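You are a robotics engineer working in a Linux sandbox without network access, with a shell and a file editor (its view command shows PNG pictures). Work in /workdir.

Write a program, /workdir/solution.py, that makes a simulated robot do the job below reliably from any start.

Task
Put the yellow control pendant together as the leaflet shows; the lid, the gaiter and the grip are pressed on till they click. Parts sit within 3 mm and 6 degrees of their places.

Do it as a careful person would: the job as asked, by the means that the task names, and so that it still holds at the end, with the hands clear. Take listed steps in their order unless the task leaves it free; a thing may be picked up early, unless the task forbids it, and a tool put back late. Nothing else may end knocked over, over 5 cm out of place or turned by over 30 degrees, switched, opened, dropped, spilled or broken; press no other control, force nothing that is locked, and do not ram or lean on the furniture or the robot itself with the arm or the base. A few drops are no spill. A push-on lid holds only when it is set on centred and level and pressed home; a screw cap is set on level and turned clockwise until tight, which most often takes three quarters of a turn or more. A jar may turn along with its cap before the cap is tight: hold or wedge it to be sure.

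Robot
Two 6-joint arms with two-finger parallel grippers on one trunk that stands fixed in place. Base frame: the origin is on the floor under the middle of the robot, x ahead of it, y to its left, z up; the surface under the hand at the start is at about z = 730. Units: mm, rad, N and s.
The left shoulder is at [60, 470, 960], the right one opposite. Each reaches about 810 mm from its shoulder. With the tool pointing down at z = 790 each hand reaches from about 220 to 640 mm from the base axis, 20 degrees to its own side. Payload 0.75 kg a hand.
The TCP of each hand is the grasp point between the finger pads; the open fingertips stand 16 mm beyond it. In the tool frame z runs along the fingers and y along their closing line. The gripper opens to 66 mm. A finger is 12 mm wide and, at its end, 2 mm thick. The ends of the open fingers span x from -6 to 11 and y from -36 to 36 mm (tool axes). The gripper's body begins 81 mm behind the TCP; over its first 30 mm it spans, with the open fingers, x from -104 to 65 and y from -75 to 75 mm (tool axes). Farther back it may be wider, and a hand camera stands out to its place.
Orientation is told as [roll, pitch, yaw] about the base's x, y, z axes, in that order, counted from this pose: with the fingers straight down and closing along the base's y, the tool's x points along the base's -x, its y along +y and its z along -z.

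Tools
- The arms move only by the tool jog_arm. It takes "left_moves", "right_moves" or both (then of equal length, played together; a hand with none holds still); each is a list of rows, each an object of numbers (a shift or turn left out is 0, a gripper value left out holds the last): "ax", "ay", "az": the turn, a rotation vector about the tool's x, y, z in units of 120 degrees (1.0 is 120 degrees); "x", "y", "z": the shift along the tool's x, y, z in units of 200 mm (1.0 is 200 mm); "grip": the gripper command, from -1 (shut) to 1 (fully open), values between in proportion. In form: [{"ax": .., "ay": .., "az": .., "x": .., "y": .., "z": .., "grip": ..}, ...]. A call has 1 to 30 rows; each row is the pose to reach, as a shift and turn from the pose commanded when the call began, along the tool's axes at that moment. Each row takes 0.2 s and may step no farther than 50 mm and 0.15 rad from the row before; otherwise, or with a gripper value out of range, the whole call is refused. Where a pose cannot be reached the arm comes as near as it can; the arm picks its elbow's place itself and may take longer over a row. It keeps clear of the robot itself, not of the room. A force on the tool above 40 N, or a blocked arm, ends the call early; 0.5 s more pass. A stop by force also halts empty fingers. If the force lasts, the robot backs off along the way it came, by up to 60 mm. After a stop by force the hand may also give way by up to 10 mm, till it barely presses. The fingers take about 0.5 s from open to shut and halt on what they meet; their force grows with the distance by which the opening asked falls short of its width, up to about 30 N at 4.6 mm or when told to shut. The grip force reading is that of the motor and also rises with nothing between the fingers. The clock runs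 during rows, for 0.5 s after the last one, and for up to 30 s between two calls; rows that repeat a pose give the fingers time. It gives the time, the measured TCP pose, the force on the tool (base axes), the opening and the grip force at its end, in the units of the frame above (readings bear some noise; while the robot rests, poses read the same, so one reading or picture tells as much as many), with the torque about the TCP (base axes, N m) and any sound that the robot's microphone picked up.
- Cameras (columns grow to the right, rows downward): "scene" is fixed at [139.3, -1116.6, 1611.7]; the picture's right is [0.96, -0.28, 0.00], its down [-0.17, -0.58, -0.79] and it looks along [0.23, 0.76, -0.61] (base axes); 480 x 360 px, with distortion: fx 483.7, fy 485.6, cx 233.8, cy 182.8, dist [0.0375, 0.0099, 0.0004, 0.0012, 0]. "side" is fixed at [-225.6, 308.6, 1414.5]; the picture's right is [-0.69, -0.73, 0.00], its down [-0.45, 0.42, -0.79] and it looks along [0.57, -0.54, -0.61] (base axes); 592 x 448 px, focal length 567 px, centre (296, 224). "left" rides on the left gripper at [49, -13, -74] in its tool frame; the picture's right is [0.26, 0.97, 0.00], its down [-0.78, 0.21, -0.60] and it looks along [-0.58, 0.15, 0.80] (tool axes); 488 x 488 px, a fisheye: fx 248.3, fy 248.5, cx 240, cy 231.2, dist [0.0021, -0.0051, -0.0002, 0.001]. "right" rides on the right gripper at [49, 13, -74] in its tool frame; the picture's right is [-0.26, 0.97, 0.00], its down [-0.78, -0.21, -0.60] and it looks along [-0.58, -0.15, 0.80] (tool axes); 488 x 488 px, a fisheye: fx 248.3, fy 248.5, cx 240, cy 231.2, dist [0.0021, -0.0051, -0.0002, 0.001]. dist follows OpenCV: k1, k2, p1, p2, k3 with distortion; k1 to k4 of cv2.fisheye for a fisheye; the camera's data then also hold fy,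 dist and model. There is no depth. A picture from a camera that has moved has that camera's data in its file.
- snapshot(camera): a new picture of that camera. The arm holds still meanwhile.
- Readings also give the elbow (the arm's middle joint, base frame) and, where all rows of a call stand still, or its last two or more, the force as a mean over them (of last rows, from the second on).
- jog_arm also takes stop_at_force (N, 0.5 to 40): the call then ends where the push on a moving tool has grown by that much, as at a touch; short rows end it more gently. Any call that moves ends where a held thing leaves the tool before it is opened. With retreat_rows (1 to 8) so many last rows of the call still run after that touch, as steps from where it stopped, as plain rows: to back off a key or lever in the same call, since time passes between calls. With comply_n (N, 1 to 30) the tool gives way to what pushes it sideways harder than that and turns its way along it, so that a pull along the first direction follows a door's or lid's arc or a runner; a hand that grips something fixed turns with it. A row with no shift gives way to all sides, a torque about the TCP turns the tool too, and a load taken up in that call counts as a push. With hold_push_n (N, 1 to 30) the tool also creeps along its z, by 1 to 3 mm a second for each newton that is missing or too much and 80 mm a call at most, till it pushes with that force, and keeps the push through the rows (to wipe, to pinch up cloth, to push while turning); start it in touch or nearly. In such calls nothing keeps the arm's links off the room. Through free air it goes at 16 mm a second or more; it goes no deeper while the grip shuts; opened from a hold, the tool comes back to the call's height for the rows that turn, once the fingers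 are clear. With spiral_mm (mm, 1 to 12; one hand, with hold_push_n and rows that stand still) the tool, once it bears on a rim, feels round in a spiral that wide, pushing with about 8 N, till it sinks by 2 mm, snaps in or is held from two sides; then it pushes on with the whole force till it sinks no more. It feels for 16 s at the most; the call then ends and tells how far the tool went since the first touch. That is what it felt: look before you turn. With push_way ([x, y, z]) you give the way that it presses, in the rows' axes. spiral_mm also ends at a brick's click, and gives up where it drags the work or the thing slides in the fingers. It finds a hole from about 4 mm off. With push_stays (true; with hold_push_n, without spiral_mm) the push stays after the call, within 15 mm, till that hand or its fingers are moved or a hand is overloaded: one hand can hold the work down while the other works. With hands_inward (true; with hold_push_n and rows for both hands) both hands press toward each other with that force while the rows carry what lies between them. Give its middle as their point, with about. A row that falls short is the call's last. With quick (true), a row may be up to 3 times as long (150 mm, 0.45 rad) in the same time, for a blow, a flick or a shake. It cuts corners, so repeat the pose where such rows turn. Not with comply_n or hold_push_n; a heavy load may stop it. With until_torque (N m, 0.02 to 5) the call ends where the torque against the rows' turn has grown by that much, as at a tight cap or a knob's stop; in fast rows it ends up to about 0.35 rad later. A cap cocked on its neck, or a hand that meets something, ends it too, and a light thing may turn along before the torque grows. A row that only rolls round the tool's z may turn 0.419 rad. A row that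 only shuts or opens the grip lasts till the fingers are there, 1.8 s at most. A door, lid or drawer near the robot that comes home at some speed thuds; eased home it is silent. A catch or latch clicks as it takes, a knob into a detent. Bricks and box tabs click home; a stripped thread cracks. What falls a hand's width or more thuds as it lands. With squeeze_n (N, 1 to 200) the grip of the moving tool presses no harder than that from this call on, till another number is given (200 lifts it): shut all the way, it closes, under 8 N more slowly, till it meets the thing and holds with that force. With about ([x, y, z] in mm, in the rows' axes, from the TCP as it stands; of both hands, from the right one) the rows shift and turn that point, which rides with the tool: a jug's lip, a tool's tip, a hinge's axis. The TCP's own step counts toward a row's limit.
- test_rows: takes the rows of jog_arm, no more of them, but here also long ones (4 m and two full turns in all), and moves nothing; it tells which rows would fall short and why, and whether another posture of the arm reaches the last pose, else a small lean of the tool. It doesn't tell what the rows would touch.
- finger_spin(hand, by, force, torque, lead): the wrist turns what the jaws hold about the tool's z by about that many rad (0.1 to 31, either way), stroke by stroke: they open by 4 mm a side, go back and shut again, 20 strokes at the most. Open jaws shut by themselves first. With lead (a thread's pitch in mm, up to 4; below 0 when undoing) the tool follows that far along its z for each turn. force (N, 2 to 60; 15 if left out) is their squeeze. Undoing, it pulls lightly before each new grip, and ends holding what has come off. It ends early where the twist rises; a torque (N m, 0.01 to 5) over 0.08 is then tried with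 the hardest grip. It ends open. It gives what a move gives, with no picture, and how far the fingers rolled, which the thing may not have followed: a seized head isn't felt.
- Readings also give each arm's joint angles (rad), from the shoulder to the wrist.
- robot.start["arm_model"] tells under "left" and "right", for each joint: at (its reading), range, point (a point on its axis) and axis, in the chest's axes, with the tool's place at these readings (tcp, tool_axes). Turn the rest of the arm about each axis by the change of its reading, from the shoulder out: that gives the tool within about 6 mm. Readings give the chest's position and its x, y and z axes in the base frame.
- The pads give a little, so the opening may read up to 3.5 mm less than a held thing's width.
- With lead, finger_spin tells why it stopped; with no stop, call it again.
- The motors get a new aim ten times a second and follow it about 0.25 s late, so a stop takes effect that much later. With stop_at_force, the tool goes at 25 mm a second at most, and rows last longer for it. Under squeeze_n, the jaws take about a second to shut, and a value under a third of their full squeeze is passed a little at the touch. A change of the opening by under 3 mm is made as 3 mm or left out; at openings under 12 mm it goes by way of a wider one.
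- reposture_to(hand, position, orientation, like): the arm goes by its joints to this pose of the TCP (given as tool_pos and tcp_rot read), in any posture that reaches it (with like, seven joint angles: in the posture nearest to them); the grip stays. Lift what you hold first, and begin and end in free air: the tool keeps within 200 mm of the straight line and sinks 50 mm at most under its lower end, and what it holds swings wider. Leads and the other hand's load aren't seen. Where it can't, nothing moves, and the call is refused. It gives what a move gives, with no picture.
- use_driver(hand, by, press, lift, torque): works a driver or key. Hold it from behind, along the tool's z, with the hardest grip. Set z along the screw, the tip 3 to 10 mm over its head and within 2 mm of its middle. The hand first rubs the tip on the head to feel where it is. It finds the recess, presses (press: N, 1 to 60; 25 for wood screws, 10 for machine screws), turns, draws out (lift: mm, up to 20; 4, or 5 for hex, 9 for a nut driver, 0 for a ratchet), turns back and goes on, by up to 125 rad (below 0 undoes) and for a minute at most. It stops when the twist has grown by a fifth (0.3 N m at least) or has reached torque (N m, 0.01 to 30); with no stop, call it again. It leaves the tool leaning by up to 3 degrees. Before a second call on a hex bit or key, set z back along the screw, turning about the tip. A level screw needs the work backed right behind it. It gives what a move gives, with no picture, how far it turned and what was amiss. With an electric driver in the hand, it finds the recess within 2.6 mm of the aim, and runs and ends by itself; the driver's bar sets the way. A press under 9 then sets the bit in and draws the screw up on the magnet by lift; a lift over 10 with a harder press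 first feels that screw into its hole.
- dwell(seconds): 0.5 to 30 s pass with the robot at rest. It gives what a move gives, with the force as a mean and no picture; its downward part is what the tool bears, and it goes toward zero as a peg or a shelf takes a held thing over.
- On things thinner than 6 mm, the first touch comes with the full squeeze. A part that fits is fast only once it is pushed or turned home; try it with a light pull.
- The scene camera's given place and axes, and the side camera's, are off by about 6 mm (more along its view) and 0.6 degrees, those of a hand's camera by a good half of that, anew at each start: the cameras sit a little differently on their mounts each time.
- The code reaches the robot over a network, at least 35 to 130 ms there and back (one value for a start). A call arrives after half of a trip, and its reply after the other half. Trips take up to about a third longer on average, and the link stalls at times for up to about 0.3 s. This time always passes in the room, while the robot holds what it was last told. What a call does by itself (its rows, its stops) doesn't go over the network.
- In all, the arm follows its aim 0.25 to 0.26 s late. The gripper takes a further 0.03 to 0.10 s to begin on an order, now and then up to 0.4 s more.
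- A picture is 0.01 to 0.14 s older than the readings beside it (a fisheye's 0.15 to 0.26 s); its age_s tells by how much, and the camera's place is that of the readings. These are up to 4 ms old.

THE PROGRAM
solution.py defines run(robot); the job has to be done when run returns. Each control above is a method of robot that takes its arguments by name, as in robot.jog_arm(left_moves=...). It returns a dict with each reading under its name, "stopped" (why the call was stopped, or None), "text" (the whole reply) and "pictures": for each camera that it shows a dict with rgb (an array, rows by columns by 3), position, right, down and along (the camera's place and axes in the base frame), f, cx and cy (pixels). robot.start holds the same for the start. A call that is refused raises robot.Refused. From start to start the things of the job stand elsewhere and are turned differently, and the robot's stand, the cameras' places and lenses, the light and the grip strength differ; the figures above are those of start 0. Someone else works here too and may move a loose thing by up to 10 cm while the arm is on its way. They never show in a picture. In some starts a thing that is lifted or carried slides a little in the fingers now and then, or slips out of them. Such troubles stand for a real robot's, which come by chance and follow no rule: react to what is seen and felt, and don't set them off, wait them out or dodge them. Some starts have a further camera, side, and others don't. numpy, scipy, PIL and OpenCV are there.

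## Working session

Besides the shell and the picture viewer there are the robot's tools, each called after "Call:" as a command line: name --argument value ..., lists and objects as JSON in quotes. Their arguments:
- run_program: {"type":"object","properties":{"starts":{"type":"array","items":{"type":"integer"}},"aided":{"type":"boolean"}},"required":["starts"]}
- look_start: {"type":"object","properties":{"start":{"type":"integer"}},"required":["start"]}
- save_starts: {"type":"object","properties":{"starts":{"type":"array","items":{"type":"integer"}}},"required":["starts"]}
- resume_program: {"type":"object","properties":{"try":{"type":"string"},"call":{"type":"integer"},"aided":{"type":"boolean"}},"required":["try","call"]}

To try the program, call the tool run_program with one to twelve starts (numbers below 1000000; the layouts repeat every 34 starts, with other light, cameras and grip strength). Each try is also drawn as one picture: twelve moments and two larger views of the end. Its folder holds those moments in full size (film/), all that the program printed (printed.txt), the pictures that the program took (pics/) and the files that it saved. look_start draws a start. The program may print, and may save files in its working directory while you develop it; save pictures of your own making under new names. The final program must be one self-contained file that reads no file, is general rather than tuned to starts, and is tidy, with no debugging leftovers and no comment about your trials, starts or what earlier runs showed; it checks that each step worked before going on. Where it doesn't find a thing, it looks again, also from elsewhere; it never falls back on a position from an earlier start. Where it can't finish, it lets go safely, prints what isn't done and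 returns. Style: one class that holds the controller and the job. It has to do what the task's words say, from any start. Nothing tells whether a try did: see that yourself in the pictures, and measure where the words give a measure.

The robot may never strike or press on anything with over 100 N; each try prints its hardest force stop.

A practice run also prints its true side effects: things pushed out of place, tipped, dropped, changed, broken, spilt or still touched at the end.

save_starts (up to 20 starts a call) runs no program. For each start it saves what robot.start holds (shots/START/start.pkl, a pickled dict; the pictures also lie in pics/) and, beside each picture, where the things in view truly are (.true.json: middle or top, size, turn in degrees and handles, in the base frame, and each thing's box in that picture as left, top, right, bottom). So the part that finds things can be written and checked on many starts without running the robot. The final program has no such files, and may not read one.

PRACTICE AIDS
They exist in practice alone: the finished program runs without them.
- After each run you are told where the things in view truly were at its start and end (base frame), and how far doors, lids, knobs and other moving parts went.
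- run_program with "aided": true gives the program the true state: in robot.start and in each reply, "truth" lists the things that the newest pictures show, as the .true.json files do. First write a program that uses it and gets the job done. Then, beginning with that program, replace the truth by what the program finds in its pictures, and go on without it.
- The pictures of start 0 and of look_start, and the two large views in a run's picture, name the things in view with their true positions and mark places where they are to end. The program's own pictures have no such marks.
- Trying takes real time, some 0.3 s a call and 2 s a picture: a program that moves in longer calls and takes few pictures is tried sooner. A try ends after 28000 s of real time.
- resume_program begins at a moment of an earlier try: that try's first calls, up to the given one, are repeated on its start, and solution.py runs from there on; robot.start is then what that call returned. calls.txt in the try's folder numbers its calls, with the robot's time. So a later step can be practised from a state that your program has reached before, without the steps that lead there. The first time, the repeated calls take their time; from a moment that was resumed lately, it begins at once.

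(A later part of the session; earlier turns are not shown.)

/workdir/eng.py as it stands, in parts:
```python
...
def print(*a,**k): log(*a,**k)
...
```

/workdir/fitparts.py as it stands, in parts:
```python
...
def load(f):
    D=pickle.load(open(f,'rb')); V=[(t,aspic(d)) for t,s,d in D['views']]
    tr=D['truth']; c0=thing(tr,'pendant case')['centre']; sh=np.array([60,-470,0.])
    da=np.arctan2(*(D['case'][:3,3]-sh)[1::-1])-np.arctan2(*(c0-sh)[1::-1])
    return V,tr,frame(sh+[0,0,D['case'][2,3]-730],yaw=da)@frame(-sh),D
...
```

```bash
cd /workdir; cat src/f_ctl.py src/g_plan.py
```

```text
# ---------------------------------------------------------------- the controller and the job

ROW_UNITS = np.repeat([200.0, np.radians(120)], 3)
STIFFNESS = np.array([250e3, 280e3, 220e3, 75e3, 75e3, 75e3])
PARKS = {"left": (330, 300, 950), "right": (330, -330, 950)}
RELAY = (300, -30)
DETOUR = 1.0
SIGHT = unit([-0.25, 0, 0.97])


class Trouble(Exception):
    """A step did not go as it should."""


class PendantJob:
    """Puts the control pendant together."""

    def __init__(self, robot):
        self.robot = robot
        self.left, self.right = Arm("left", robot.start), Arm("right", robot.start)
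        self.arms, self.phase = (self.right, self.left), 0
        self.case, self.rest, self.leaflet = Thing(CASE, placed=True), Thing(REST), Thing(LEAFLET)
        self.board = Thing(BOARD, self.case, frame((0, 0, 28)))
        self.lid = Thing(LID, self.case, frame((0, 0, 41)))
        self.parts = [*(Thing(GROMMET, self.case, frame((x, 0, 26))) for x in (-90, 90)),
                      *(Thing(DAMPER, self.case, frame((x, 0, 16))) for x in (-POST, POST)),
                      self.board,
                      Thing(KEYPAD, self.board, frame((KEYS, 0, 2))),
                      Thing(GASKET, self.case, frame((0, 0, 44))),
                      self.lid,
                      Thing(GAITER, self.lid, frame((STICK, 0, 11))),
                      Thing(COLLAR, self.lid, frame((STICK, 0, 14))),
                      Thing(GRIP, self.board, frame((STICK, 0, 60)))]
        self.things = [self.case, self.rest, self.leaflet, *self.parts]

    def scene(self, *without):
        """The known things that are in no hand, as solids and poses."""
        held = [arm.load.thing for arm in self.arms if arm.load]
        return [(thing.kind.solids, thing.pose) for thing in self.things
                if thing.pose is not None and thing not in held and thing not in without]

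    # ------------------------------------------------------------ moving

    def jog(self, arm, aims, grip=None, **options):
        """Send the arm through some commanded poses; tells whether it got through them."""
        for first in range(0, len(aims), 30):
            origin, rows = arm.forward(arm.aim), []
            for aim in aims[first:first + 30]:
                change = (gap(origin, aim) / ROW_UNITS).round(7)
                rows.append(dict(zip(("x", "y", "z", "ax", "ay", "az"), change.tolist())))
                if grip is not None:
                    rows[-1]["grip"] = float(np.clip(2 * grip / OPEN - 1, -1, 1))
            self.reply = self.robot.jog_arm(**{arm.side + "_moves": rows}, **options)
            arm.read(self.reply)
            if self.reply["stopped"]:
                arm.aim = arm.reading
                return False
            arm.aim = arm.solve(aim)
        return True

    def steer(self, arm, aims, **options):
        """Move the joints' aims through some values, in steps that fit a row."""
        poses, last = [], arm.aim
        for aim in aims:
            probes = [arm.forward(q) for q in np.linspace(last, aim, 7)]
            steps = [gap(a, b) for a, b in zip(probes, probes[1:])]
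            count = int(6 * max(max(norm(s[:3]) / 42, norm(s[3:]) / 0.125) for s in steps)) + 1
            poses += [arm.forward(q) for q in np.linspace(last, aim, count + 1)[1:]]
            last = aim
        return self.jog(arm, poses + poses[-1:], **options)

    def follow(self, arm, path, **options):
        """Move through some joint angles in free air, making up for the joints' sag and play."""
        rest, play = arm.reading + arm.sag(arm.reading), arm.play(arm.reading)
        arm.aim = np.clip(arm.aim, rest - 1.4 * play, rest + 1.4 * play)
        slack, last, aims = (arm.aim - rest) / play, arm.angles, []
        for q in path:
            slack = np.where(np.abs(q - last) > 0.002, np.sign(q - last), slack)
            aims.append(q - arm.offsets + arm.sag(q) + slack * arm.play(q))
            last = q
        return self.steer(arm, aims, **options)

    def shifted_aim(self, arm, shift):
        """The commanded pose, not turned, that shifts the tool by so much in base axes."""
        origin, place = arm.forward(arm.aim), arm.pose[:3, 3]
        effects = [arm.forward(arm.angles + arm.solve(shifted(origin, 0.1 * e)) - arm.aim)[:3, 3] - place for e in np.eye(3)]
        return shifted(origin, np.linalg.solve(np.transpose(effects), 0.1 * np.asarray(shift, float)))

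    def slide(self, arm, shift, pace=8.0, **options):
        """Go on by a shift without turning; the joints keep their play if it continues the last move."""
        origin, goal = arm.forward(arm.aim), self.shifted_aim(arm, shift)
        shares = np.linspace(0, 1, int(norm(shift) / pace) + 2)[1:]
        return self.jog(arm, [shifted(origin, (goal - origin)[:3, 3] * s) for s in [*shares, 1]], **options)

    def swing(self, arm, aim, **options):
        """Come to a commanded pose from above and from one side, so that the play is always taken up alike."""
        q = arm.solve(aim)
        back = (2 * arm.play(q) + [0.004, 0.008, 0.006, 0, 0, 0]) * [-1, -1, -arm.elbow_way, 0, 0, 0]

        def away(shares):
            return shifted(aim, arm.wrist(q + back * [*shares, 0, 0, 0]) - arm.wrist(q))

        shares = [(0, 1, 0), (1, 1, 1), (1, 1, 1), (0.3, 1, 0.3), (0, 1, 0), (0, 0.5, 0), (0, 0.15, 0), (0, 0, 0), (0, 0, 0)]
        return self.jog(arm, [away(s) for s in shares], **options)

    def settle(self, arm, target, near=0.4, square=0.009, **options):
        """Bring the tool to a pose in free air, ready to go straight down from it."""
        q = arm.solve(target)
        arm.elbow_way = 1 if arm.wrist(q)[2] - 8 > arm.shoulder[2] else -1
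        aim = q - arm.offsets + arm.sag(q) + arm.play(q) * [1, 1, arm.elbow_way, 0, -1, 0]
        self.follow(arm, [arm.solve(shifted(target, 6 * UP))], **options)
        self.swing(arm, arm.forward(aim))
        for _ in range(6):
            miss = gap(arm.pose, target)
            if norm(miss[:3]) < near and norm(miss[3:]) < square:
                break
            self.correct(arm, target, square)

    def correct(self, arm, target, square=0.009):
        """One step toward a near pose; a small turn is left out, since turning unsettles the wrist."""
        if norm(gap(arm.pose, target)[3:]) > square:
            return self.swing(arm, arm.forward(arm.aim + arm.solve(target) - arm.angles))
        return self.swing(arm, self.shifted_aim(arm, (target - arm.pose)[:3, 3]))

    def wiggle(self, arm, size, twist):
        """Rub the tool's tip to and fro in all directions, with the wrist alone, and twist it a little."""
        origin, aims = arm.forward(arm.aim), []
        hand = arm.hand * origin[:3, 2]
        for row in range(1, 28):
            self.phase += 1
            shift = size * np.sin(row * np.pi / 3) * about_z(0.125 * self.phase)[:, 0]
            rock = np.cross(hand, shift) / arm.hand ** 2
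            rock[2] = twist * np.sin(0.73 * self.phase) * (row < 27)
            aims.append(frame(origin[:3, 3] + shift, turn(rock) @ origin[:3, :3]))
        return self.jog(arm, aims + [origin])

    def stand_room(self, arm, pose, opening):
        """How far the hand would keep from the robot's own stand, which the arm judges by its readings."""
        q, points = arm.solve(pose), np.vstack([HAND_POINTS, finger_points(round(opening))])
        points = np.vstack([apply(pose, points), apply(arm.forward(q - arm.offsets + arm.sag(q)), points)])
        return np.maximum(points[:, 0] - STAND_FRONT, points[:, 2] - STAND_TOP).min()

    def room_at(self, arm, pose, scene):
        """How far the hand and its load would be from the things at a pose."""
        points = [HAND_POINTS, finger_points(round(arm.opening))]
        if arm.load:
            points.append(apply(arm.load.pose, arm.load.thing.kind.points))
        return min(clearance(apply(pose, np.vstack(points)), scene), self.stand_room(arm, pose, arm.opening) + 14)

    def travel(self, arm, target, **options):
        """Go up, across and down to a pose, high enough to clear all things."""
        start, scene = arm.pose, self.scene()

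        def leg(pose, height, inward):
            rise = height - pose[2, 3]
            return [arm.nearest(shifted(pose, UP * rise * s), inward * s ** 3) for s in np.linspace(0, 1, int(rise / 25) + 2)]

        ways, lowest = [], max(start[2, 3], target[2, 3])
        for rise, inward in ((0, 0), (20, 0), (45, 0), (70, 0), (100, 0), (45, 60), (100, 70), (130, 140), (200, 200)):
            up, down = leg(start, lowest + rise, inward), leg(target, lowest + rise, inward)[::-1]
            across = np.linspace(up[-1], down[0], int(np.abs(up[-1] - down[0]) @ [600, 600, 300, 200, 200, 100] / 25) + 2)
            ways.append((min(self.room_at(arm, arm.forward(q), scene) for q in across), [*up[1:], *down]))
            if ways[-1][0] > 20:
                break
        room, path = max(ways, key=lambda way: way[0])
        self.note('travel', arm.side, target[:3, 3], len(ways), room)
        if not self.follow(arm, path, **options):
            raise Trouble(f"the {arm.side} arm was stopped on its way: {self.reply['stopped']}")

    def park(self, arm):
        if norm(arm.pose[:3, 3] - PARKS[arm.side]) > 30:
            self.travel(arm, frame(PARKS[arm.side], TOOL_DOWN), grip=OPEN)

    def press(self, arm, forces):
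        """Push straight down with each of some forces in turn, and ease off; tells whether that clicked."""
        rest = arm.aim
        lead = arm.rates(arm.angles).T @ -UP / STIFFNESS
        start, clicked = arm.pose, False
        for force in forces:
            self.steer(arm, np.linspace(arm.aim, rest + force * lead, 5)[1:])
            clicked = any(sound in self.reply["text"] for sound in ("snap", "click"))
            self.note('press', force, (arm.pose - start)[:3, 3], gap(start, arm.pose)[3:] * 1e3, arm.force, arm.opening)
            if clicked or self.reply["stopped"]:
                break
        self.steer(arm, np.linspace(arm.aim, rest, 4)[1:])
        self.note('eased', (arm.pose - start)[:3, 3], arm.force)
        return clicked

    def grip(self, arm, opening, **options):
        return self.jog(arm, [arm.forward(arm.aim)] * 3, grip=opening, **options)

    # ------------------------------------------------------------ looking

    def look(self, arm):
        """A picture of a hand's camera, with its true pose and with the fingers marked."""
        picture = Picture(self.robot.snapshot(camera=arm.side)["pictures"][arm.side])
        picture.reading, picture.pose = arm.reading, arm.pose @ arm.mount
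        picture.hide(fingers(round(arm.opening)), arm.pose)
        return picture

    def find_fingers(self, arm):
        """Learn the seat of a hand's camera from the outline of its fingers."""
        information, reaches = np.diag(MOUNT_SPREAD ** -2.0), (22, 15, 10, 6, 4, 2.5, 1.5)
        for opening in (24, OPEN):
            self.grip(arm, opening)
            picture = self.look(arm)
            picture.hidden[:HAND_ROW] = 0
            tool, agreement, information = fit_shape(picture, fingers(round(arm.opening)), arm.pose, information, reaches=reaches)
            arm.mount = inverse(tool) @ picture.pose
            self.note('fingers', arm.side, agreement, arm.mount[:3, 3])
        arm.finger_sighting = inverse(arm.mount), surety(information, [0.3, 0.3, 0.3, 0.005, 0.005, 0.005])

    def calibrate(self):
        """Fit both arms' offsets, their cameras' seats and the case's pose to all sightings of the case."""
        def misfits(change):
            case = self.case.pose @ step(change[:6])
            return np.r_[case[2, :2] / 0.001, (case[2, 3] - TABLE_HEIGHT) / 0.5,
                         self.right.misfits(change[6:18], case), self.left.misfits(change[18:], case)]

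        scale = np.repeat([1, 0.01, *2 * [0.01, 0.01, 1, 0.01]], 3)
        change = least_squares(misfits, np.zeros(30), x_scale=scale, ftol=1e-3, max_nfev=20).x
        self.case.pose = self.case.pose @ step(change[:6])
        for arm, part in zip(self.arms, np.split(change[6:], 2)):
            arm.offsets, arm.mount = arm.offsets + part[:6], arm.mount @ step(part[6:])
        self.note('calib', np.degrees(self.right.offsets), np.degrees(self.left.offsets), self.case.pose[:3, 3], np.degrees(heading(self.case.pose)), misfits(np.zeros(30))[3:].std())

    def viewpoint(self, arm, point, distance, axes):
        """The tool's pose, with the given axes, from which its camera sees a point well."""
        return frame(point - axes @ (arm.mount[:3, 3] + distance * SIGHT), axes)

    # ------------------------------------------------------------ planning

    def pose_cost(self, arm, tool, opening, above, scene):
        """How awkward it is to work at a pose and to come down to it; infinite where that can't be done."""
        top = shifted(tool, above * UP)
        spare = min(arm.spare(tool), arm.spare(top))
        room = min(arm.room(arm.solve(tool)), arm.room(arm.solve(top))) if spare > 0 else 0
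        if room < 0.07:
            return np.inf
        tips, hand = apply(tool, finger_points(round(opening))), apply(tool, HAND_POINTS)
        tip_room = clearance(tips, scene, 6)
        hand_room = min(clearance(hand, scene, 25), hand[:, 2].min() - TABLE_HEIGHT)
        stand_room = self.stand_room(arm, tool, opening)
        if tip_room < 0.3 or hand_room < 9 or stand_room < 5:
            return np.inf
        return (max(0, 1 - stand_room / 20) ** 2 + max(0, 1 - spare / 30) ** 2 + max(0, 1 - room / 0.4) ** 2
                + (1 - tip_room / 6) ** 2 * 1.5 + (1 - hand_room / 25) ** 2)

    def ways(self, arm, kind, pose, holds, scene, above, margins):
        """For each hold that the arm can have on a part at a pose: its cost, the part's turn and the fingers' margin."""
        found = {}
        for hold in holds:
            width = hold.grasp.width
            cost, k, margin = min((self.pose_cost(arm, pose @ turn @ hold.pose, width + 2 * margin, above, scene) - margin / 25, k, margin)
                                  for k, turn in enumerate(kind.turns) for margin in {min(m, (OPEN - width) / 2) for m in margins})
            if cost < np.inf:
                found[hold] = cost, kind.turns[k], margin
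        return found

    def free_spots(self, thing, scene):
        """Poses in which a part can stand on the table, clear of other things, the best placed first."""
        kind = thing.kind
        places = [(x, y, TABLE_HEIGHT) for x in range(215, 560, 25) for y in range(-400, 200, 25)]
        yaws = np.arange(0, 2 * np.pi / kind.symmetry - 0.01, np.pi / 8)
        for place in sorted(places, key=lambda place: norm(np.subtract(place[:2], RELAY))):
            for yaw in yaws:
                spot = frame(place, yaw=yaw)
                points = apply(spot, kind.points)
                if self.table.outer_distance(points).max() < 0 and clearance(points, scene, 13) > 12:
                    yield spot

    def plan(self, thing):
        """The next move of a part: to its seat if an arm can do that well, or else to a better spot on the table."""
        kind, scene = thing.kind, self.scene(thing)

        def picks(arm, pose, holds):
            return self.ways(arm, kind, pose, holds, scene, 25, (3, 8))

        def moves(arm, first, last, spot=None):
            return [Plan(hold.cost + first[hold][0] + last[hold][0], arm, hold, first[hold][2], first[hold][1], last[hold][1], spot)
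                    for hold in first if hold in last]

        def best(plans):
            return min(plans, key=lambda plan: plan.cost, default=None)

        starts = {arm: picks(arm, thing.pose, kind.holds) for arm in self.arms}
        seats = self.ways(self.right, kind, shifted(thing.goal, kind.drop * UP),
                          [hold for hold in kind.holds if hold.grasp.seats], scene, kind.hover + 8, (1.5,))
        if not seats:
            raise Trouble(f"the seat of the {kind.name} is out of reach")
        ideal = min(hold.cost + way[0] for hold, way in seats.items())
        plans = moves(self.right, starts[self.right], seats)
        tried = 0
        for spot in self.free_spots(thing, scene) if any(starts.values()) else ():
            if plans and best(plans).cost < ideal + DETOUR + tried / 40:
                break
            second = best(moves(self.right, picks(self.right, spot, seats), seats))
            for arm in self.arms if second else ():
                first = best(moves(arm, starts[arm], self.ways(arm, kind, spot, starts[arm], scene, 25, (3,)), spot))
                if first:
                    first.cost += second.cost + DETOUR
                    plans.append(first)
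            tried += 1
        if not plans:
            raise Trouble(f"the {kind.name} is out of reach")
        return best(plans)
```

```bash
cd /workdir; cat src/h_job.py eng.py solution.py sv.py t15.py t16.py t9.py
```

```text
    # ------------------------------------------------------------ seeing things

    def refit(self, thing, picture, reaches=(12, 8, 5, 3, 1.5)):
        """Fit a loose thing's pose to a picture; tells how well they agree."""
        spread = (4, 4, 2, 0.08, 0.08, 0.1) if thing.kind is BOARD else (4, 4, 0.3, 0.003, 0.003, 0.1)
        thing.pose, agreement, _ = fit_shape(picture, thing.kind.solids, thing.pose, spread, self.scene(thing), reaches)
        return agreement

    def see_load(self, arm, picture):
        """Fit the pose of a held part in the fingers."""
        load = arm.load
        prior = information_in(load.pose, (1.5, 0.3, 0.7, 0.01, 0.04, 0.02), FINGERTIP)
        pose, agreement, _ = fit_shape(picture, load.thing.kind.solids, arm.pose @ load.pose, prior, self.scene())
        self.note('load', agreement, gap(load.pose, inverse(arm.pose) @ pose) * [1, 1, 1, 1e3, 1e3, 1e3])
        load.pose = inverse(arm.pose) @ pose
        return agreement

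    def see_work(self, arm, picture):
        """Where the case seems to stand, seen from this posture of the arm, as a change to its known pose."""
        solids = [Moved(solid, inverse(self.case.pose) @ thing.pose)
                  for thing in self.things if thing.placed for solid in thing.kind.solids]
        scene = self.scene(*(thing for thing in self.things if thing.placed))
        if arm.load:
            scene.append((arm.load.thing.kind.solids, arm.pose @ arm.load.pose))
        pose, agreement, _ = fit_shape(picture, solids, self.case.pose, (1.5, 1.5, 1, 0.004, 0.004, 0.01), scene)
        self.note('work', agreement, gap(self.case.pose, pose) * [1, 1, 1, 1e3, 1e3, 1e3])
        return pose @ inverse(self.case.pose)

    # ------------------------------------------------------------ handling parts

    def take(self, thing, plan):
        """Pick a part up."""
        arm, kind, grasp = plan.arm, thing.kind, plan.hold.grasp

        def tool(height):
            return shifted(thing.pose @ plan.first_turn @ plan.hold.pose, height * UP)

        sunk = kind.height - grasp.point[2] + grasp.bite
        self.travel(arm, tool(sunk + 25), grip=OPEN)
        before = thing.pose
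        agreement = self.refit(thing, self.look(arm))
        self.note('pick', kind.name, agreement, gap(before, thing.pose), np.degrees(lean(plan.hold.pose)))
        approach = min(sunk, 14) + 3
        self.follow(arm, [arm.nearest(tool(h)) for h in np.linspace(sunk + 20, approach + 6, 4)], grip=grasp.width + 2 * plan.margin)
        self.settle(arm, tool(approach), near=1.5, square=0.02)
        self.slide(arm, (tool(-0.4) - arm.pose)[:3, 3] * UP)
        self.note('at grasp', gap(arm.pose, tool(0)), arm.force)
        self.grip(arm, 0, squeeze_n=kind.squeeze)
        self.note('closed', arm.opening, self.reply[arm.side + '_grasp_force'], gap(arm.pose, tool(0)), arm.force)
        nominal = inverse(plan.hold.pose)
        off = apply(inverse(arm.pose) @ thing.pose @ plan.first_turn, grasp.point) - apply(nominal, grasp.point)
        arm.load = Load(thing, shifted(nominal, off * [1, 0, 1]), grasp.width)
        self.follow(arm, [arm.nearest(tool(h)) for h in (3, 12, 30)])
        if kind is not GASKET:
            self.see_load(arm, self.look(arm))

    def let_go(self, arm, rise):
        """Open a little and go straight up."""
        load = arm.load
        load.thing.pose = arm.pose @ load.pose
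        self.grip(arm, min(OPEN, max(load.width, arm.opening) + 7))
        arm.load = None
        self.follow(arm, [arm.nearest(shifted(arm.pose, h * UP)) for h in np.linspace(0, rise, 5)[1:]])

    def set_aside(self, plan):
        """Stand the held part on the table."""
        arm = plan.arm
        target = plan.spot @ plan.last_turn @ inverse(arm.load.pose)
        self.travel(arm, shifted(target, 20 * UP))
        self.settle(arm, shifted(target, 8 * UP), near=1.5)
        self.slide(arm, ((target - arm.pose)[2, 3] - 1.5) * UP)
        self.note('aside', gap(arm.pose, target), arm.force)
        thing = arm.load.thing
        self.let_go(arm, thing.kind.height + 15)
        thing.pose = frame([*thing.pose[:2, 3], TABLE_HEIGHT], yaw=heading(thing.pose))

    def insert(self, thing, plan):
        """Bring the held part to its seat."""
        arm, kind = plan.arm, thing.kind
        drift = np.eye(4)

        def tool(height):
            return shifted(drift @ thing.goal @ plan.last_turn, height * UP) @ inverse(arm.load.pose)

        def miss():
            part, goal = arm.pose @ arm.load.pose, drift @ thing.goal @ plan.last_turn
            return np.r_[part[:3, 3] - goal[:3, 3], turn_vector(part[:3, :3] @ goal[:3, :3].T) * 1e3]

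        def lower(height):
            self.slide(arm, height * UP - miss()[:3] * [0.6, 0.6, 1])
            self.note('down', height, miss(), arm.force, self.reply['stopped'], arm.opening)

        self.travel(arm, tool(max(kind.arrival, kind.hover + 6)))
        self.settle(arm, tool(kind.hover), near=1.5)
        picture = self.look(arm)
        self.see_load(arm, picture)
        drift = self.see_work(arm, picture)
        self.note('hover', miss())
        for _ in range(4):
            if norm(miss()[:2]) < 0.5 and norm(miss()[3:]) < 12:
                break
            self.correct(arm, arm.pose @ step(0.8 * gap(arm.pose, tool(kind.hover))), 0.009)
            self.note('   ', miss())
        if kind.hover > kind.entry + 12:
            lower(kind.entry + 6)
        lower(kind.entry + 1)
        for height in sorted({kind.entry - 3.5, max(kind.entry - 8, kind.drop), kind.drop}, reverse=True):
            lower(height - 1.5)
            for size in (2, 3, 4, 5):
                if miss()[2] < height + 1:
                    break
                self.wiggle(arm, size, 0.012 * size / 3)
                self.note('wiggle', size, miss(), arm.force, arm.opening)
            else:
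                self.note('BLOCKED')
                break
        if kind in (LID, GAITER, GRIP):
            self.press(arm, (5, 10, 15, 20, 25, 30))
            self.note('pressed', miss())
        self.see_load(arm, self.look(arm))
        self.note('end', miss())
        self.let_go(arm, kind.arrival + 10)
        thing.pose = thing.goal
        thing.placed = True
        self.grip(arm, OPEN)
        picture = self.look(arm)
        drift = self.see_work(arm, picture)
        pose, agreement, _ = fit_shape(picture, kind.solids, drift @ thing.pose, (2, 2, 2, .05, .05, .05), self.scene(thing))
        self.note('placed', agreement, gap(drift @ thing.pose, pose))

    def mark_table(self):
        """The table surely reaches over all that stands on it."""
        feet = np.vstack([apply(thing.pose, thing.kind.points) for thing in self.things
                          if thing.pose is not None and thing is not self.board])
        self.table = Hull(TABLE, [(x, y, z) for x, y in feet[ConvexHull(feet[:, :2]).vertices, :2] for z in (0, 2000)])
import glob
_src=''.join(open(_f).read() for _f in sorted(glob.glob('/workdir/src/*.py')))
import os,linecache
_fn='/workdir/_all.py'; linecache.cache[_fn]=(len(_src),None,_src.splitlines(True),_fn)
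exec(compile(_src,_fn,'exec'))
np.set_printoptions(precision=2,suppress=True,linewidth=200)
def _fmt(a):
    if isinstance(a,(float,np.floating)): return '%.3g'%a if abs(a)<10 else '%.1f'%a
    return str(a)
import builtins
LOG=[None]
def tolog():
    LOG[0]=open('log.txt','w',buffering=1)
def log(*a,**k): builtins.print(*a,file=LOG[0],**k)
def print(*a,**k): log(*a,**k)
PendantJob.note=lambda self,*a: log('[%s]'%getattr(self,'reply',{}).get('time',0),*map(_fmt,a))
import dv,pickle
def draw(pic,items,s=2,scene=(),gam=0.8,box=None):
    im=np.clip(255*(dv.up(pic.rgb,s).clip(0,255)/255.)**gam,0,255).astype(np.uint8)
    for k,(sol,T) in enumerate(items):
        o=Outline(pic,sol,T,[x for j,x in enumerate(items) if j!=k]+list(scene))
        if not len(o.points): continue
        o.search(T,1.5); m=o.misses(T)
        for u,mm,w in zip(o.pixels,m,o.quality):
            cv2.circle(im,(int(round(((u[0]+.5)*s-.5)*8)),int(round(((u[1]+.5)*s-.5)*8))),7,(0,255,0) if abs(mm)<0.8 and w>0.3 else (255,0,255),-1,cv2.LINE_AA,3)
    if box is not None: im=im[box[1]*s:box[3]*s,box[0]*s:box[2]*s]
    return im[::-1,::-1] if pic.fisheye else im
def tpose(t): return frame([t['centre'][0],t['centre'][1],t['foot_top_z'][0]],yaw=np.radians(t['yaw']))
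def thing(e,n,i=0): return [t for t in e if t['name']==n][i]
def simple_mask(pic):
    d=(pic.rgb.max(2)<62).astype(np.uint8)
    d=cv2.morphologyEx(d,cv2.MORPH_OPEN,np.ones((5,5)))
    n,l=cv2.connectedComponents(d); m=(l==l[2,2])|(l==l[485,2])|(l==l[485,485])|(l==l[2,485])
    return cv2.dilate(m.astype(np.uint8),np.ones((5,5)))
def multifit(model,par,free,views,rounds=(4,3,2,1.5,1.5),spread=(5,5,5,.1,.1,.1),verbose=True):
    """views: list of [pic,pose,scene]; fits the poses and the model's free dims."""
    par=dict(par)
    for reach in rounds:
        sol=model(**par); H=np.zeros((len(free),)*2); g=np.zeros(len(free)); ag=[]
        for v in views:
            pic,T,scene=v[:3]
            T,a,inf=fit_shape(pic,sol,T,spread,scene,reaches=(reach,)); v[1]=T; ag.append(a)
            if not free: continue
            o=Outline(pic,sol,T,scene)
            if len(o.points)<8: continue
            o.search(T,reach); m=o.misses(T)
            w=o.weight/(1+(m/max(.5,reach/4))**2)**2
            J=np.stack([(o.misses(T@step(n))-m)/n.sum() for n in np.diag([.02]*3+[2e-4]*3)],1)
            eye=apply(inverse(T),pic.pose[:3,3]); K=[]
            from scipy.spatial import cKDTree
            def allp(sl):
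                out=[]
                for s0,s1 in zip(sol,sl):
                    e=s1.edges(eye,0.1); out+= [x[0] for x in e]
                return np.vstack(out)
            P0=allp(sol); t0=cKDTree(P0); q0=P0[t0.query(o.points)[1]]
            def pr(P): return np.sum(pic.project(apply(T,P))*o.across,1)
            for f in free:
                p2=dict(par); p2[f]+=0.25; P1=allp(model(**p2)); q1=P1[cKDTree(P1).query(q0)[1]]
                K.append((pr(q1)-pr(q0))/0.25)
            K=np.array(K).T; K[np.abs(K)<0.15]=0
            A=J.T@(w[:,None]*J)+np.diag(np.array(spread,float)**-2.)*.8; B=J.T@(w[:,None]*K)
            H+=K.T@(w[:,None]*K)-B.T@np.linalg.solve(A,B); g+=K.T@(w*m)-B.T@np.linalg.solve(A,J.T@(w*m))
        if free:
            d=-np.linalg.solve(H+np.eye(len(free))*1,g); sd=np.sqrt(np.diag(np.linalg.inv(H+np.eye(len(free))*1)))
            for f,x in zip(free,d): par[f]+=float(np.clip(x,-1.5,1.5))
        if verbose: print(reach,'agree %.2f'%np.mean(ag),{f:round(par[f],2) for f in free})
    if free and verbose: print('sd',dict(zip(free,sd.round(2).tolist())))
    return par
def aspic(d):
    p=Picture.__new__(Picture); p.__dict__=dict(d); p.rgb=p.rgb.astype(np.float32); return p
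def gam(im,g=.75,top=255.): return np.clip(255*(np.clip(im,0,255)/top)**g,0,255).astype(np.uint8)
def crop(p,P,half,size=300,img=None,s=1):
    u=p.project(np.array(P,float)); r=max(8,half*p.focal[0]/norm(P-p.pose[:3,3]))
    k=size/(2*r); M=np.array([[-k,0,size/2+k*u[0]],[0,-k,size/2+k*u[1]]])
    return cv2.warpAffine(gam(p.rgb),M,(size,size),flags=cv2.INTER_CUBIC),M
def show(p,items,P,half,size=300,scene=()):
    im,M=crop(p,P,half,size)
    for k,(sol,T) in enumerate(items):
        o=Outline(p,sol,T,[x for j,x in enumerate(items) if j!=k]+list(scene),spacing=2)
        if not len(o.points): continue
        o.search(T,1.5); m=o.misses(T)
        for u,mm,w in zip(o.pixels@M[:,:2].T+M[:,2],m,o.quality):
            cv2.circle(im,(int(u[0]*8),int(u[1]*8)),8,(0,255,0) if abs(mm)<0.8 and w>0.3 else (255,0,255),-1,cv2.LINE_AA,3)
    return im
NAMES={'slot grommet':GROMMET,'damper ring':DAMPER,'joystick board':BOARD,'rubber keypad':KEYPAD,'lid gasket':GASKET,'pendant lid':LID,'stick gaiter':GAITER,'clamp collar':COLLAR,'stick grip':GRIP,'pendant case':CASE,'wooden board rest':REST,'pendant leaflet':LEAFLET}
def fill(J,tr):
    for t in tr:
        if t['name'] in NAMES:
            for th in J.things:
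                if th.kind is NAMES[t['name']] and th.pose is None: th.pose=tpose(t); break
class Spy:
    """counts calls, prints sounds, stops and truth changes"""
    def __init__(s,robot,n=0): s.robot=robot; s.start=robot.start; s.Refused=robot.Refused; s.n=n; s.pics=0; s.last={}; s.truth=robot.start.get('truth')
    def __getattr__(s,name):
        f=getattr(s.robot,name)
        def g(**k):
            s.n+=1; r=f(**k)
            if r.get('stopped'): print('   STOP',s.n,r['stopped'])
            for l in r.get('text','').splitlines():
                if re.search('sound|click|thud|heard|microph',l,re.I): print('   SOUND',s.n,l[:200])
            for h in ('left','right'):
                w=r.get(h+'_grip_width')
                if w is not None and name=='jog_arm' and 'grip' not in (k.get(h+'_moves') or [{}])[0] and abs(w-s.last.get(h,w))>.3: print('   WIDTH',s.n,h,s.last[h],'->',w,r[h+'_grasp_force'],'t',r['time'])
                if w is not None: s.last[h]=w
            if name=='snapshot':
                s.pics+=1
                if r.get('truth'): s.truth=r['truth']
            return r
        return g
import re
def true_seats(J,names=None):
    tr=J.robot.truth
    if not tr: return
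    try: J.robot.case=tpose(thing(tr,'pendant case'))
    except Exception: pass
    for t in tr:
        if t['name'] in NAMES and NAMES[t['name']].grasps and (names is None or NAMES[t['name']] in names):
            print('   TRUE',t['name'],apply(inverse(J.robot.case),t['centre']),'yaw',wrap(t['yaw']-np.degrees(heading(J.robot.case)),360),'tilt',t['tilt'],t['foot_top_z'])
def checkpoint(J,name):
    r=J.robot; J.robot=None
    for t in J.things: t.kind=t.kind.name
    pickle.dump((J,r.n),open(f'ck_{name}.pkl','wb')); KINDS={k.name:k for k in NAMES.values()}
    for t in J.things: t.kind=KINDS[t.kind]
    J.robot=r; print('CHECKPOINT',name,'call',r.n)
def restore(robot,f):
    J,n=pickle.load(open(f,'rb')); KINDS={k.name:k for k in NAMES.values()}
    for t in J.things: t.kind=KINDS[t.kind]
    J.robot=Spy(robot,n); return J
_fit=fit_shape; _count=[0]
def overlays(on=True):
    def fit(picture,solids,guess,spread,scene=(),*a,**k):
        r=_fit(picture,solids,guess,spread,scene,*a,**k)
        if picture.fisheye:
            P=apply(r[0],np.mean([s.middle for s in solids],0)); half=max(22,1.15*max(norm(apply(r[0],s.middle)-P)+s.radius*.8 for s in solids))
            im=show(picture,[(solids,r[0])],P,min(half,norm(P-picture.pose[:3,3])*.85),330,scene); _count[0]+=1
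            cv2.putText(im,'%d: %.2f'%(_count[0],r[1]),(4,16),0,.5,(255,255,255),1); dv.save('f%03d.jpg'%_count[0],im); print('  fit#%d'%_count[0],end=' ')
        return r
    globals()['fit_shape']=fit if on else _fit

def axes(az,tilt,yaw): return about_z(az)@about_y(-tilt)@about_z(yaw-az)@TOOL_DOWN
def aided_start(robot,left=True):
    J=PendantJob(Spy(robot)); R,L=J.right,J.left; fill(J,robot.start['truth']); J.mark_table()
    J.park(L); J.park(R); J.find_fingers(R)
    def cal(arm,views):
        for d,tilt,side,yaw in views:
            P=J.case.pose[:3,3]+30*UP; az=np.arctan2(*(P-arm.shoulder)[1::-1]); T=J.viewpoint(arm,P,d,axes(az+side,tilt,az+yaw))
            if arm.room(arm.solve(T))<.03: print('skip'); continue
            J.travel(arm,T); p=J.look(arm); n=len(arm.sightings)
            T,a,inf=fit_shape(p,CASE.solids,J.case.pose,(15,15,15,.08,.08,.08),reaches=(24,18,12,8,6,4,2.5,1.5) if n<2 else (8,5,3,1.5))
            print('case',a,gap(J.case.pose,T))
            if a>.35: arm.sightings.append((p.reading,inverse(p.pose)@T,surety(inf,[.15]*3+[.001]*3))); J.calibrate()
    c0=J.case.pose
    cal(R,[(260,0,0,-.7),(220,0,0,.8),(200,.5,0,0),(200,.45,1.5,-1.5),(200,.45,-1.5,1.5),(200,.3,3.1,-2.3)])
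    if left:
        J.park(R); J.find_fingers(L); cal(L,[(330,.5,0,0),(330,.6,0,1.2),(330,.6,0,-1.2)]); J.park(L)
    E=levelled(J.case.pose@inverse(c0)); E[2,3]=0
    for t in J.things[1:]:
        if t.pose is not None: t.pose=E@t.pose
    return J
import sys; sys.path.insert(0,'/workdir')
from eng import *
def run(robot):
    tolog()
    J=PendantJob(Spy(robot)); R,L=J.right,J.left; fill(J,robot.start['truth']); pics=[]
    look=J.look
    def keep(arm):
        p=look(arm); p.side=arm.side; pics.append(p); return p
    J.look=keep
    J.park(L); J.park(R)
    fixed=[Picture(J.robot.snapshot(camera=c)['pictures'][c]) for c in ('scene','side') if c in robot.start['pictures']]
    truth0=robot.start['truth']
    def cal(arm,views):
        for d,tilt,side,yaw in views:
            P=J.case.pose[:3,3]+30*UP; az=np.arctan2(*(P-arm.shoulder)[1::-1])
            for extra in (0,.15,.3):
                T=J.viewpoint(arm,P,d,axes(az+side*(1-extra*2),tilt+extra,az+yaw))
                if arm.spare(T)>0 and arm.room(arm.solve(T))>.03: break
            else: print('skip'); continue
            J.travel(arm,T); p=J.look(arm); n=len(arm.sightings)
            T,a,inf=fit_shape(p,CASE.solids,J.case.pose,(15,15,15,.08,.08,.08),reaches=(24,18,12,8,6,4,2.5,1.5) if n<2 else (8,5,3,1.5))
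            print('case',extra,a,gap(J.case.pose,T))
            if a>.35: arm.sightings.append((p.reading,inverse(p.pose)@T,surety(inf,[.2]*3+[.0015]*3))); J.calibrate()
    def survey(arm,spots):
        for x,y in spots:
            P=np.array([x,y,730.]); az=np.arctan2(*(P-arm.shoulder)[1::-1])
            for tilt in np.arange(-.1,.8,.1):
                T=J.viewpoint(arm,P,290,axes(az,tilt,az*.5))
                if arm.spare(T)>10 and arm.room(arm.solve(T))>.05 and J.room_at(arm,T,J.scene())>19: break
            else: print('skip',x,y); continue
            J.travel(arm,T); J.look(arm); print('survey',x,y,tilt)
    J.find_fingers(R)
    cal(R,[(260,0,0,-.7),(220,0,0,.8),(200,.5,0,0),(200,.45,1.5,-1.5),(200,.45,-1.5,1.5),(200,.3,3.1,-2.3)])
    survey(R,[(290,-120),(540,-120),(540,-420),(290,-400)])
    J.park(R); J.find_fingers(L); cal(L,[(330,.5,0,0),(330,.6,0,1.2),(330,.6,0,-1.2)])
    survey(L,[(540,130),(320,110)])
    for p in pics:
        arm=R if p.side=='right' else L; p.rawpose=p.pose; p.pose=arm.forward(p.reading+arm.offsets)@arm.mount
    for p in pics+fixed: p.rgb=p.rgb.astype(np.uint8)
    pickle.dump(dict(pics=[p.__dict__ for p in pics],fixed=[p.__dict__ for p in fixed],case=J.case.pose,truth=truth0,truth1=J.robot.truth,arms=[a.__dict__ for a in J.arms]),open('survey.pkl','wb'))
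from eng import *
def surveys(pat='runs/0[12][90]*/survey.pkl'):
    T=pickle.load(open('truth_all.pkl','rb'))
    for f in sorted(glob.glob(pat)):
        D=pickle.load(open(f,'rb')); D['start']=int(f.split('start')[1].split('/')[0]); D['all']=T[D['start']%34]
        D['pics']=[aspic(d) for d in D['pics']]; D['fixed']=[aspic(d) for d in D['fixed']]
        yield D
from sv import *
import time,sys
POS=pickle.load(open('survey_poses.pkl','rb')); KINDS={k.name:k for k in NAMES.values()}
ORDER=[CASE,LEAFLET,LID,REST,BOARD,GASKET,GAITER,GRIP,COLLAR,KEYPAD,GROMMET,DAMPER]
PAT={k.name:Pattern(k.solids,frame((0,0,12 if k is GASKET else 5 if k is BOARD else 0))) for k in ORDER}
out=[]; part=int(sys.argv[1])
for i,D in enumerate(surveys()):
    if D['start']==39 or i%2!=part: continue
    items=[(KINDS[x[0]],x[1]) for x in POS[D['start']]]; t0=time.time()
    for ip,p in enumerate(D['pics']):
        if ip not in (2,4,6,8,9,10,11,14,17,18): continue
        for k in ORDER:
            scene=[(a.solids,b) for a,b in items if ORDER.index(a)<ORDER.index(k)]
            area=np.array([(560,-450),(900,200.)]) if k is LEAFLET else WORK_AREA
            z=12 if k is GASKET else 5 if k is BOARD else 0
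            for sc,T in PAT[k.name].match(p,p.covered(scene),area,2*np.pi/k.symmetry,3):
                if sc<.25: continue
                sp=(6,6,6,.2,.12,.1) if k is BOARD else (6,6,4,.02,.02,.06) if k is GASKET else (15,15,1,.005,.005,.08) if k is LEAFLET else (5,5,.5,.005,.005,.15)
                F,a,_=fit_shape(p,k.solids,shifted(T,z*UP),sp,scene,(6,4,2.5,1.5))
                tr=min((b for a_,b in items if a_ is k),key=lambda b:norm(b[:3,3]-F[:3,3]),default=F)
                ye=0 if k.symmetry>4 else abs(wrap(heading(F)-heading(tr),2*np.pi/k.symmetry))
                out.append((D['start'],ip,k.name,sc,a,norm(F[:3,3]-tr[:3,3]),np.degrees(ye),norm(F[:3,3]-p.pose[:3,3]),F[:3,3],tr[:3,3]))
    print(D['start'],time.time()-t0,flush=True)
pickle.dump(out,open(f'det{part}.pkl','wb'))
import pickle,numpy as np
np.set_printoptions(precision=2,suppress=True,linewidth=220)
O=pickle.load(open('det0.pkl','rb'))+pickle.load(open('det1.pkl','rb'))
for k in dict.fromkeys(o[2] for o in O):
    X=[o for o in O if o[2]==k]; good=lambda o:o[5]<(25 if k=='leaflet' else 9) and o[6]<15
    best={}
    for o in X:
        if good(o):
            key=(o[0],tuple(o[9].round())); best[key]=max(best.get(key,(0,)),(o[3]*o[4],o[3],o[4],o[5]))
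    B=np.array(sorted(best.values())); F=sorted([(round(o[3]*o[4],2),round(o[3],2),round(o[4],2),o[0],o[1],int(o[5]),int(o[6]),int(o[7])) for o in X if not good(o)])[::-1]
    print(k,len(B),'worst best',B[:4,0],'median',np.median(B,0),'\n     false',F[:5])
from eng import *
import time,sys
T=pickle.load(open('truth_all.pkl','rb'))
class R: pass
def job(s):
    r=R(); r.start=pickle.load(open(f'shots/{s}/start.pkl','rb')); J=PendantJob(r); fill(J,T[s]); J.mark_table(); return J
if __name__=='__main__':
  for s in (map(int,sys.argv[1:]) if sys.argv[1:] else range(34)):
    J=job(s); out=[]; t0=time.time()
    for p in J.parts:
        o=p.kind.name[-4:]
        try:
            for k in range(3):
                pl=J.plan(p); o+=' %s%.1f/%d'%(pl.arm.side[0],pl.cost,round(np.degrees(lean(pl.hold.pose))))
                if pl.spot is None: break
                p.pose=pl.spot; o+='>(%d,%d,%d)'%(*pl.spot[:2,3],np.degrees(heading(pl.spot)))
            if k or pl.cost>1.5: out.append(o)
        except Trouble as e: out.append(o+' XXX '+str(e)[:10])
        p.pose=p.goal
    print(s,'%.0fs'%(time.time()-t0),' | '.join(out),flush=True)
```

View /workdir/start0/pics/000_side.png

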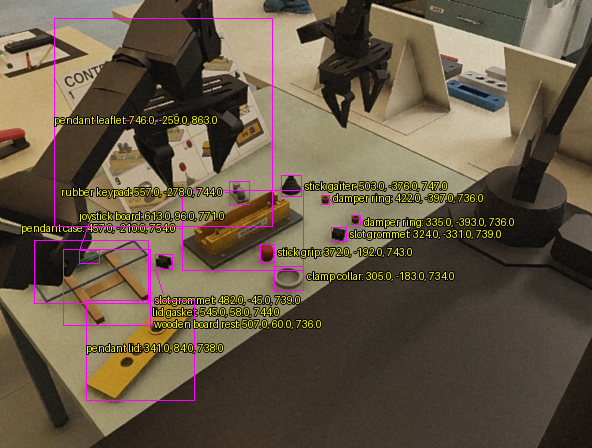

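```bash
cd /workdir; cat dv.py mos.py; cat runs/020_start34/log.txt | head -70; ls runs | tail -30; python -c "
import pickle
T=pickle.load(open('truth_all.pkl','rb'))
for t in T[0]: print(t)
"
```

```text
import numpy as np, cv2, json, glob, pickle
from scipy.spatial.transform import Rotation as Rot
def loadpic(f):
    f=f[:-4] if f.endswith('.png') else f
    d=json.load(open(f+'.json')); d['rgb']=cv2.imread(f+'.png')[:,:,::-1].copy(); return d
def camR(p): return np.array([p['right'],p['down'],p['along']],float).T
def projc(p,X):
    X=np.asarray(X,float)
    fx=p['f'];fy=p.get('fy',fx)
    if p.get('model')=='fisheye':
        r=np.hypot(X[...,0],X[...,1])+1e-12; th=np.arctan2(r,X[...,2]); k=p['dist']; t2=th*th
        s=th*(1+t2*(k[0]+t2*(k[1]+t2*(k[2]+t2*k[3]))))/r
        return np.stack([fx*s*X[...,0]+p['cx'],fy*s*X[...,1]+p['cy']],-1)
    x=X[...,0]/X[...,2];y=X[...,1]/X[...,2]
    if 'dist' in p:
        k1,k2,p1,p2,k3=p['dist']; r2=x*x+y*y; s=1+r2*(k1+r2*(k2+r2*k3))
        x,y=x*s+2*p1*x*y+p2*(r2+2*x*x),y*s+p1*(r2+2*y*y)+2*p2*x*y
    return np.stack([fx*x+p['cx'],fy*y+p['cy']],-1)
def proj(p,X): return projc(p,(np.asarray(X,float)-np.array(p['position']))@camR(p))
def plane(p,o,u,v,nu,nv,s):
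    a,b=np.meshgrid((np.arange(nu)-nu/2)*s,(np.arange(nv)-nv/2)*s)
    X=np.array(o)+a[...,None]*np.array(u)+b[...,None]*np.array(v)
    q=proj(p,X).astype(np.float32)
    return cv2.remap(p['rgb'],q[...,0],q[...,1],cv2.INTER_CUBIC)
def save(f,im): cv2.imwrite(f,np.ascontiguousarray(im[:,:,::-1]) if im.ndim==3 else im)
def tile(ims,n):
    h=max(i.shape[0] for i in ims); w=max(i.shape[1] for i in ims)
    out=np.zeros((h*((len(ims)+n-1)//n),w*n,3),np.uint8)
    for k,i in enumerate(ims):
        if i.ndim==2: i=np.dstack([i]*3)
        out[k//n*h:k//n*h+i.shape[0],k%n*w:k%n*w+i.shape[1]]=i
    return out
def up(im,s): return cv2.resize(im,None,fx=s,fy=s,interpolation=cv2.INTER_CUBIC)
def pinhole(p,dirc,upc,f,w,h):
    z=np.array(dirc,float); z/=np.linalg.norm(z); x=np.cross(z,upc); x/=np.linalg.norm(x); y=np.cross(z,x)
    a,b=np.meshgrid((np.arange(w)-w/2)/f,(np.arange(h)-h/2)/f)
    q=projc(p,z+a[...,None]*x+b[...,None]*y).astype(np.float32)
    return cv2.remap(p['rgb'],q[...,0],q[...,1],cv2.INTER_CUBIC)
import sys,cv2,dv,glob
d=sorted(glob.glob('runs/'+sys.argv[1]+'*'))[-1]; ids=[]
for a in sys.argv[2:]:
    ids+=list(range(int(a.split('-')[0]),int(a.split('-')[-1])+1))
ims=[cv2.imread(f'{d}/f{i:03d}.jpg')[:,:,::-1] for i in ids]
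dv.save('v/a.png',dv.tile(ims,4 if len(ims)!=6 else 3))
[0] travel left [330. 300. 950.] 1 30.0
[2.8] travel right [ 330. -330.  950.] 1 30.0
[5.9] fingers right 0.692 [ 53.24  11.54 -80.81]
[7.4] fingers right 0.698 [ 53.25  11.54 -80.85]
[7.4] travel right [ 444.06 -220.06  930.92] 1 30.0
case 0 0.6515395059874544 [-3.92 -6.1   1.82 -0.03  0.03 -0.1 ]
[9.8] calib [ 0.    0.28 -0.08 -2.68 -0.64  0.01] [0. 0. 0. 0. 0. 0.] [ 464.11 -218.84  730.01] -95.7 0.298
[9.8] travel right [ 475.12 -222.85  892.27] 1 30.0
case 0 0.6783034632019367 [-0.52 -1.16 -0.32 -0.01 -0.    0.  ]
[13.8] calib [ 0.   -0.05  0.43 -2.52 -1.13 -0.97] [0. 0. 0. 0. 0. 0.] [ 463.08 -217.9   730.02] -94.8 0.337
[13.8] travel right [ 425.97 -255.    860.62] 1 30.0
case 0 0.7049624282253825 [-0.47 -0.78 -2.52 -0.02  0.04  0.02]
[17.2] calib [-0.    0.72 -0.78 -2.66 -1.01 -4.9 ] [0. 0. 0. 0. 0. 0.] [ 468.59 -215.72  729.44] -90.6 1.1
[17.2] travel right [ 483.27 -267.84  859.04] 1 30.0
case 0 0.6595378543477469 [ 1.95 -0.76 -0.59  0.01  0.   -0.  ]
[21.8] calib [-0.    0.43 -0.36 -2.51 -0.94 -4.41] [0. 0. 0. 0. 0. 0.] [ 465.4  -216.63  729.47] -91.2 1.27
[21.8] travel right [ 446.52 -168.7   860.69] 1 30.0
case 0 0.721529020359954 [-1.69 -0.72  0.87  0.    0.    0.  ]
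[28.2] calib [-0.    0.33 -0.21 -2.47 -0.85 -4.46] [0. 0. 0. 0. 0. 0.] [ 464.01 -216.63  729.27] -91.2 1.43
[28.2] travel right [ 480.75 -200.45  870.95] 1 30.0
case 0 0.6200895847459018 [-0.76  0.34 -0.27 -0.01  0.   -0.  ]
[36.6] calib [-0.    0.32 -0.25 -2.48 -0.76 -4.28] [0. 0. 0. 0. 0. 0.] [ 464.03 -216.55  729.38] -91.4 1.43
[36.6] travel right [ 289.52 -123.23  931.98] 1 30.0
survey 290 -120 -0.1
[42.0] travel right [ 508.96 -149.42  927.43] 1 30.0
survey 540 -120 0.1
[44.5] travel right [ 541.  -431.1  931.7] 1 30.0
survey 540 -420 -0.1
[47.3] travel right [ 291.59 -409.08  931.8 ] 1 30.0
survey 290 -400 -0.1
[50.0] travel right [ 330. -330.  950.] 1 30.0
[53.2] fingers left 0.781 [ 53.04 -13.92 -83.3 ]
[54.8] fingers left 0.773 [ 52.98 -14.1  -83.31]
[54.8] travel left [405.65 -89.56 952.62] 1 30.0
case 0 0.6906060242905024 [ -5.01 -14.71   1.97  -0.05  -0.03   0.01]
[58.4] calib [ 1.38  0.33 -0.26 -2.47 -0.75 -4.18] [-1.33  0.53 -0.82  3.8   0.37 -1.65] [ 457.79 -206.86  729.36] -90.1 1.42
[58.4] travel left [360.85 -85.97 940.66] 1 30.0
case 0 0.6890725578286246 [ 2.22  1.81 -3.09  0.   -0.03 -0.02]
[62.0] calib [ 1.49  0.34 -0.27 -2.47 -0.75 -4.1 ] [-1.45  0.42 -0.87  3.99  0.77 -1.96] [ 457.3  -206.11  729.29] -90.1 1.47
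[62.0] travel left [419.06 -76.58 955.95] 1 30.0
case 0 0.8134495620861624 [ 1.61 -3.08  0.36 -0.01  0.   -0.01]
[67.5] calib [ 1.39  0.36 -0.28 -2.46 -0.74 -3.85] [-1.14 -0.02  0.35  3.53 -0.53 -1.13] [ 457.7  -206.74  729.22] -90.5 1.48
[67.5] travel left [509.51 161.38 923.94] 1 30.0
survey 540 130 0.1
[72.5] travel left [320.57 116.1  928.72] 1 30.0
survey 320 110 -0.1
006_start9
007_start14
007_start9
008_start9
009_start9
010_start9
011_start9
012_start9
013_start9
014_start28
015_start28
016_start28
017_start28
018_start28
019_start36
019_start38
019_start41
019_start44
020_start34
020_start35
020_start37
020_start39
020_start42
020_start47
020_start48
020_start53
020_start54
020_start55
020_start58
020_start61
{'name': 'pendant case', 'centre': [457.0, -210.0, 754.0], 'size': [220.0, 96.0, 48.0], 'yaw': -91.0, 'tilt': 0, 'foot_top_z': [730.0, 778.0], 'box': [46, 126, 165, 195]}
{'name': 'slot grommet', 'centre': [482.0, -45.0, 739.0], 'size': [15.0, 24.0, 18.0], 'yaw': 117.0, 'tilt': 0, 'foot_top_z': [730.0, 748.0], 'box': [181, 193, 194, 211]}
{'name': 'damper ring', 'centre': [422.0, -397.0, 736.0], 'size': [16.0, 16.0, 12.0], 'yaw': 44.0, 'tilt': 0, 'foot_top_z': [730.0, 742.0], 'box': [20, 142, 31, 155]}
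{'name': 'slot grommet', 'centre': [324.0, -331.0, 739.0], 'size': [15.0, 24.0, 18.0], 'yaw': -62.0, 'tilt': 0, 'foot_top_z': [730.0, 748.0], 'box': [34, 88, 57, 112]}
{'name': 'damper ring', 'centre': [335.0, -393.0, 736.0], 'size': [16.0, 16.0, 12.0], 'yaw': 25.0, 'tilt': 0, 'foot_top_z': [730.0, 742.0], 'box': [16, 99, 30, 114]}
{'name': 'joystick board', 'centre': [613.0, 96.0, 771.0], 'size': [142.0, 36.0, 75.0], 'yaw': -99.0, 'tilt': 21, 'foot_top_z': [730.0, 813.0], 'box': [213, 247, 279, 287]}
{'name': 'rubber keypad', 'centre': [557.0, -278.0, 744.0], 'size': [46.0, 26.0, 28.0], 'yaw': 163.0, 'tilt': 0, 'foot_top_z': [730.0, 758.0]}
{'name': 'lid gasket', 'centre': [545.0, 58.0, 744.0], 'size': [186.0, 54.0, 4.0], 'yaw': -93.0, 'tilt': 0, 'foot_top_z': [742.0, 746.0], 'box': [186, 217, 283, 257]}
{'name': 'clamp collar', 'centre': [305.0, -183.0, 734.0], 'size': [51.0, 51.0, 9.0], 'yaw': -87.0, 'tilt': 0, 'foot_top_z': [730.0, 739.0], 'box': [101, 71, 140, 111]}
{'name': 'pendant lid', 'centre': [341.0, 84.0, 738.0], 'size': [186.0, 54.0, 16.0], 'yaw': -71.0, 'tilt': 0, 'foot_top_z': [730.0, 746.0], 'box': [221, 123, 341, 169]}
{'name': 'stick gaiter', 'centre': [503.0, -376.0, 747.0], 'size': [44.0, 44.0, 34.0], 'yaw': 86.0, 'tilt': 0, 'foot_top_z': [730.0, 764.0], 'box': [28, 172, 49, 196]}
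{'name': 'stick grip', 'centre': [372.0, -192.0, 743.0], 'size': [25.0, 25.0, 27.0], 'yaw': 31.0, 'tilt': 0, 'foot_top_z': [730.0, 757.0], 'box': [100, 122, 120, 142]}
{'name': 'wooden board rest', 'centre': [507.0, 60.0, 736.0], 'size': [94.0, 150.0, 12.0], 'yaw': -93.0, 'tilt': 0, 'foot_top_z': [730.0, 742.0], 'box': [208, 181, 279, 255]}
{'name': 'pendant leaflet', 'centre': [746.0, -259.0, 863.0], 'size': [420.0, 193.0, 265.0], 'yaw': -82.0, 'tilt': 0, 'foot_top_z': [730.0, 995.0], 'box': [47, 247, 186, 396]}
```

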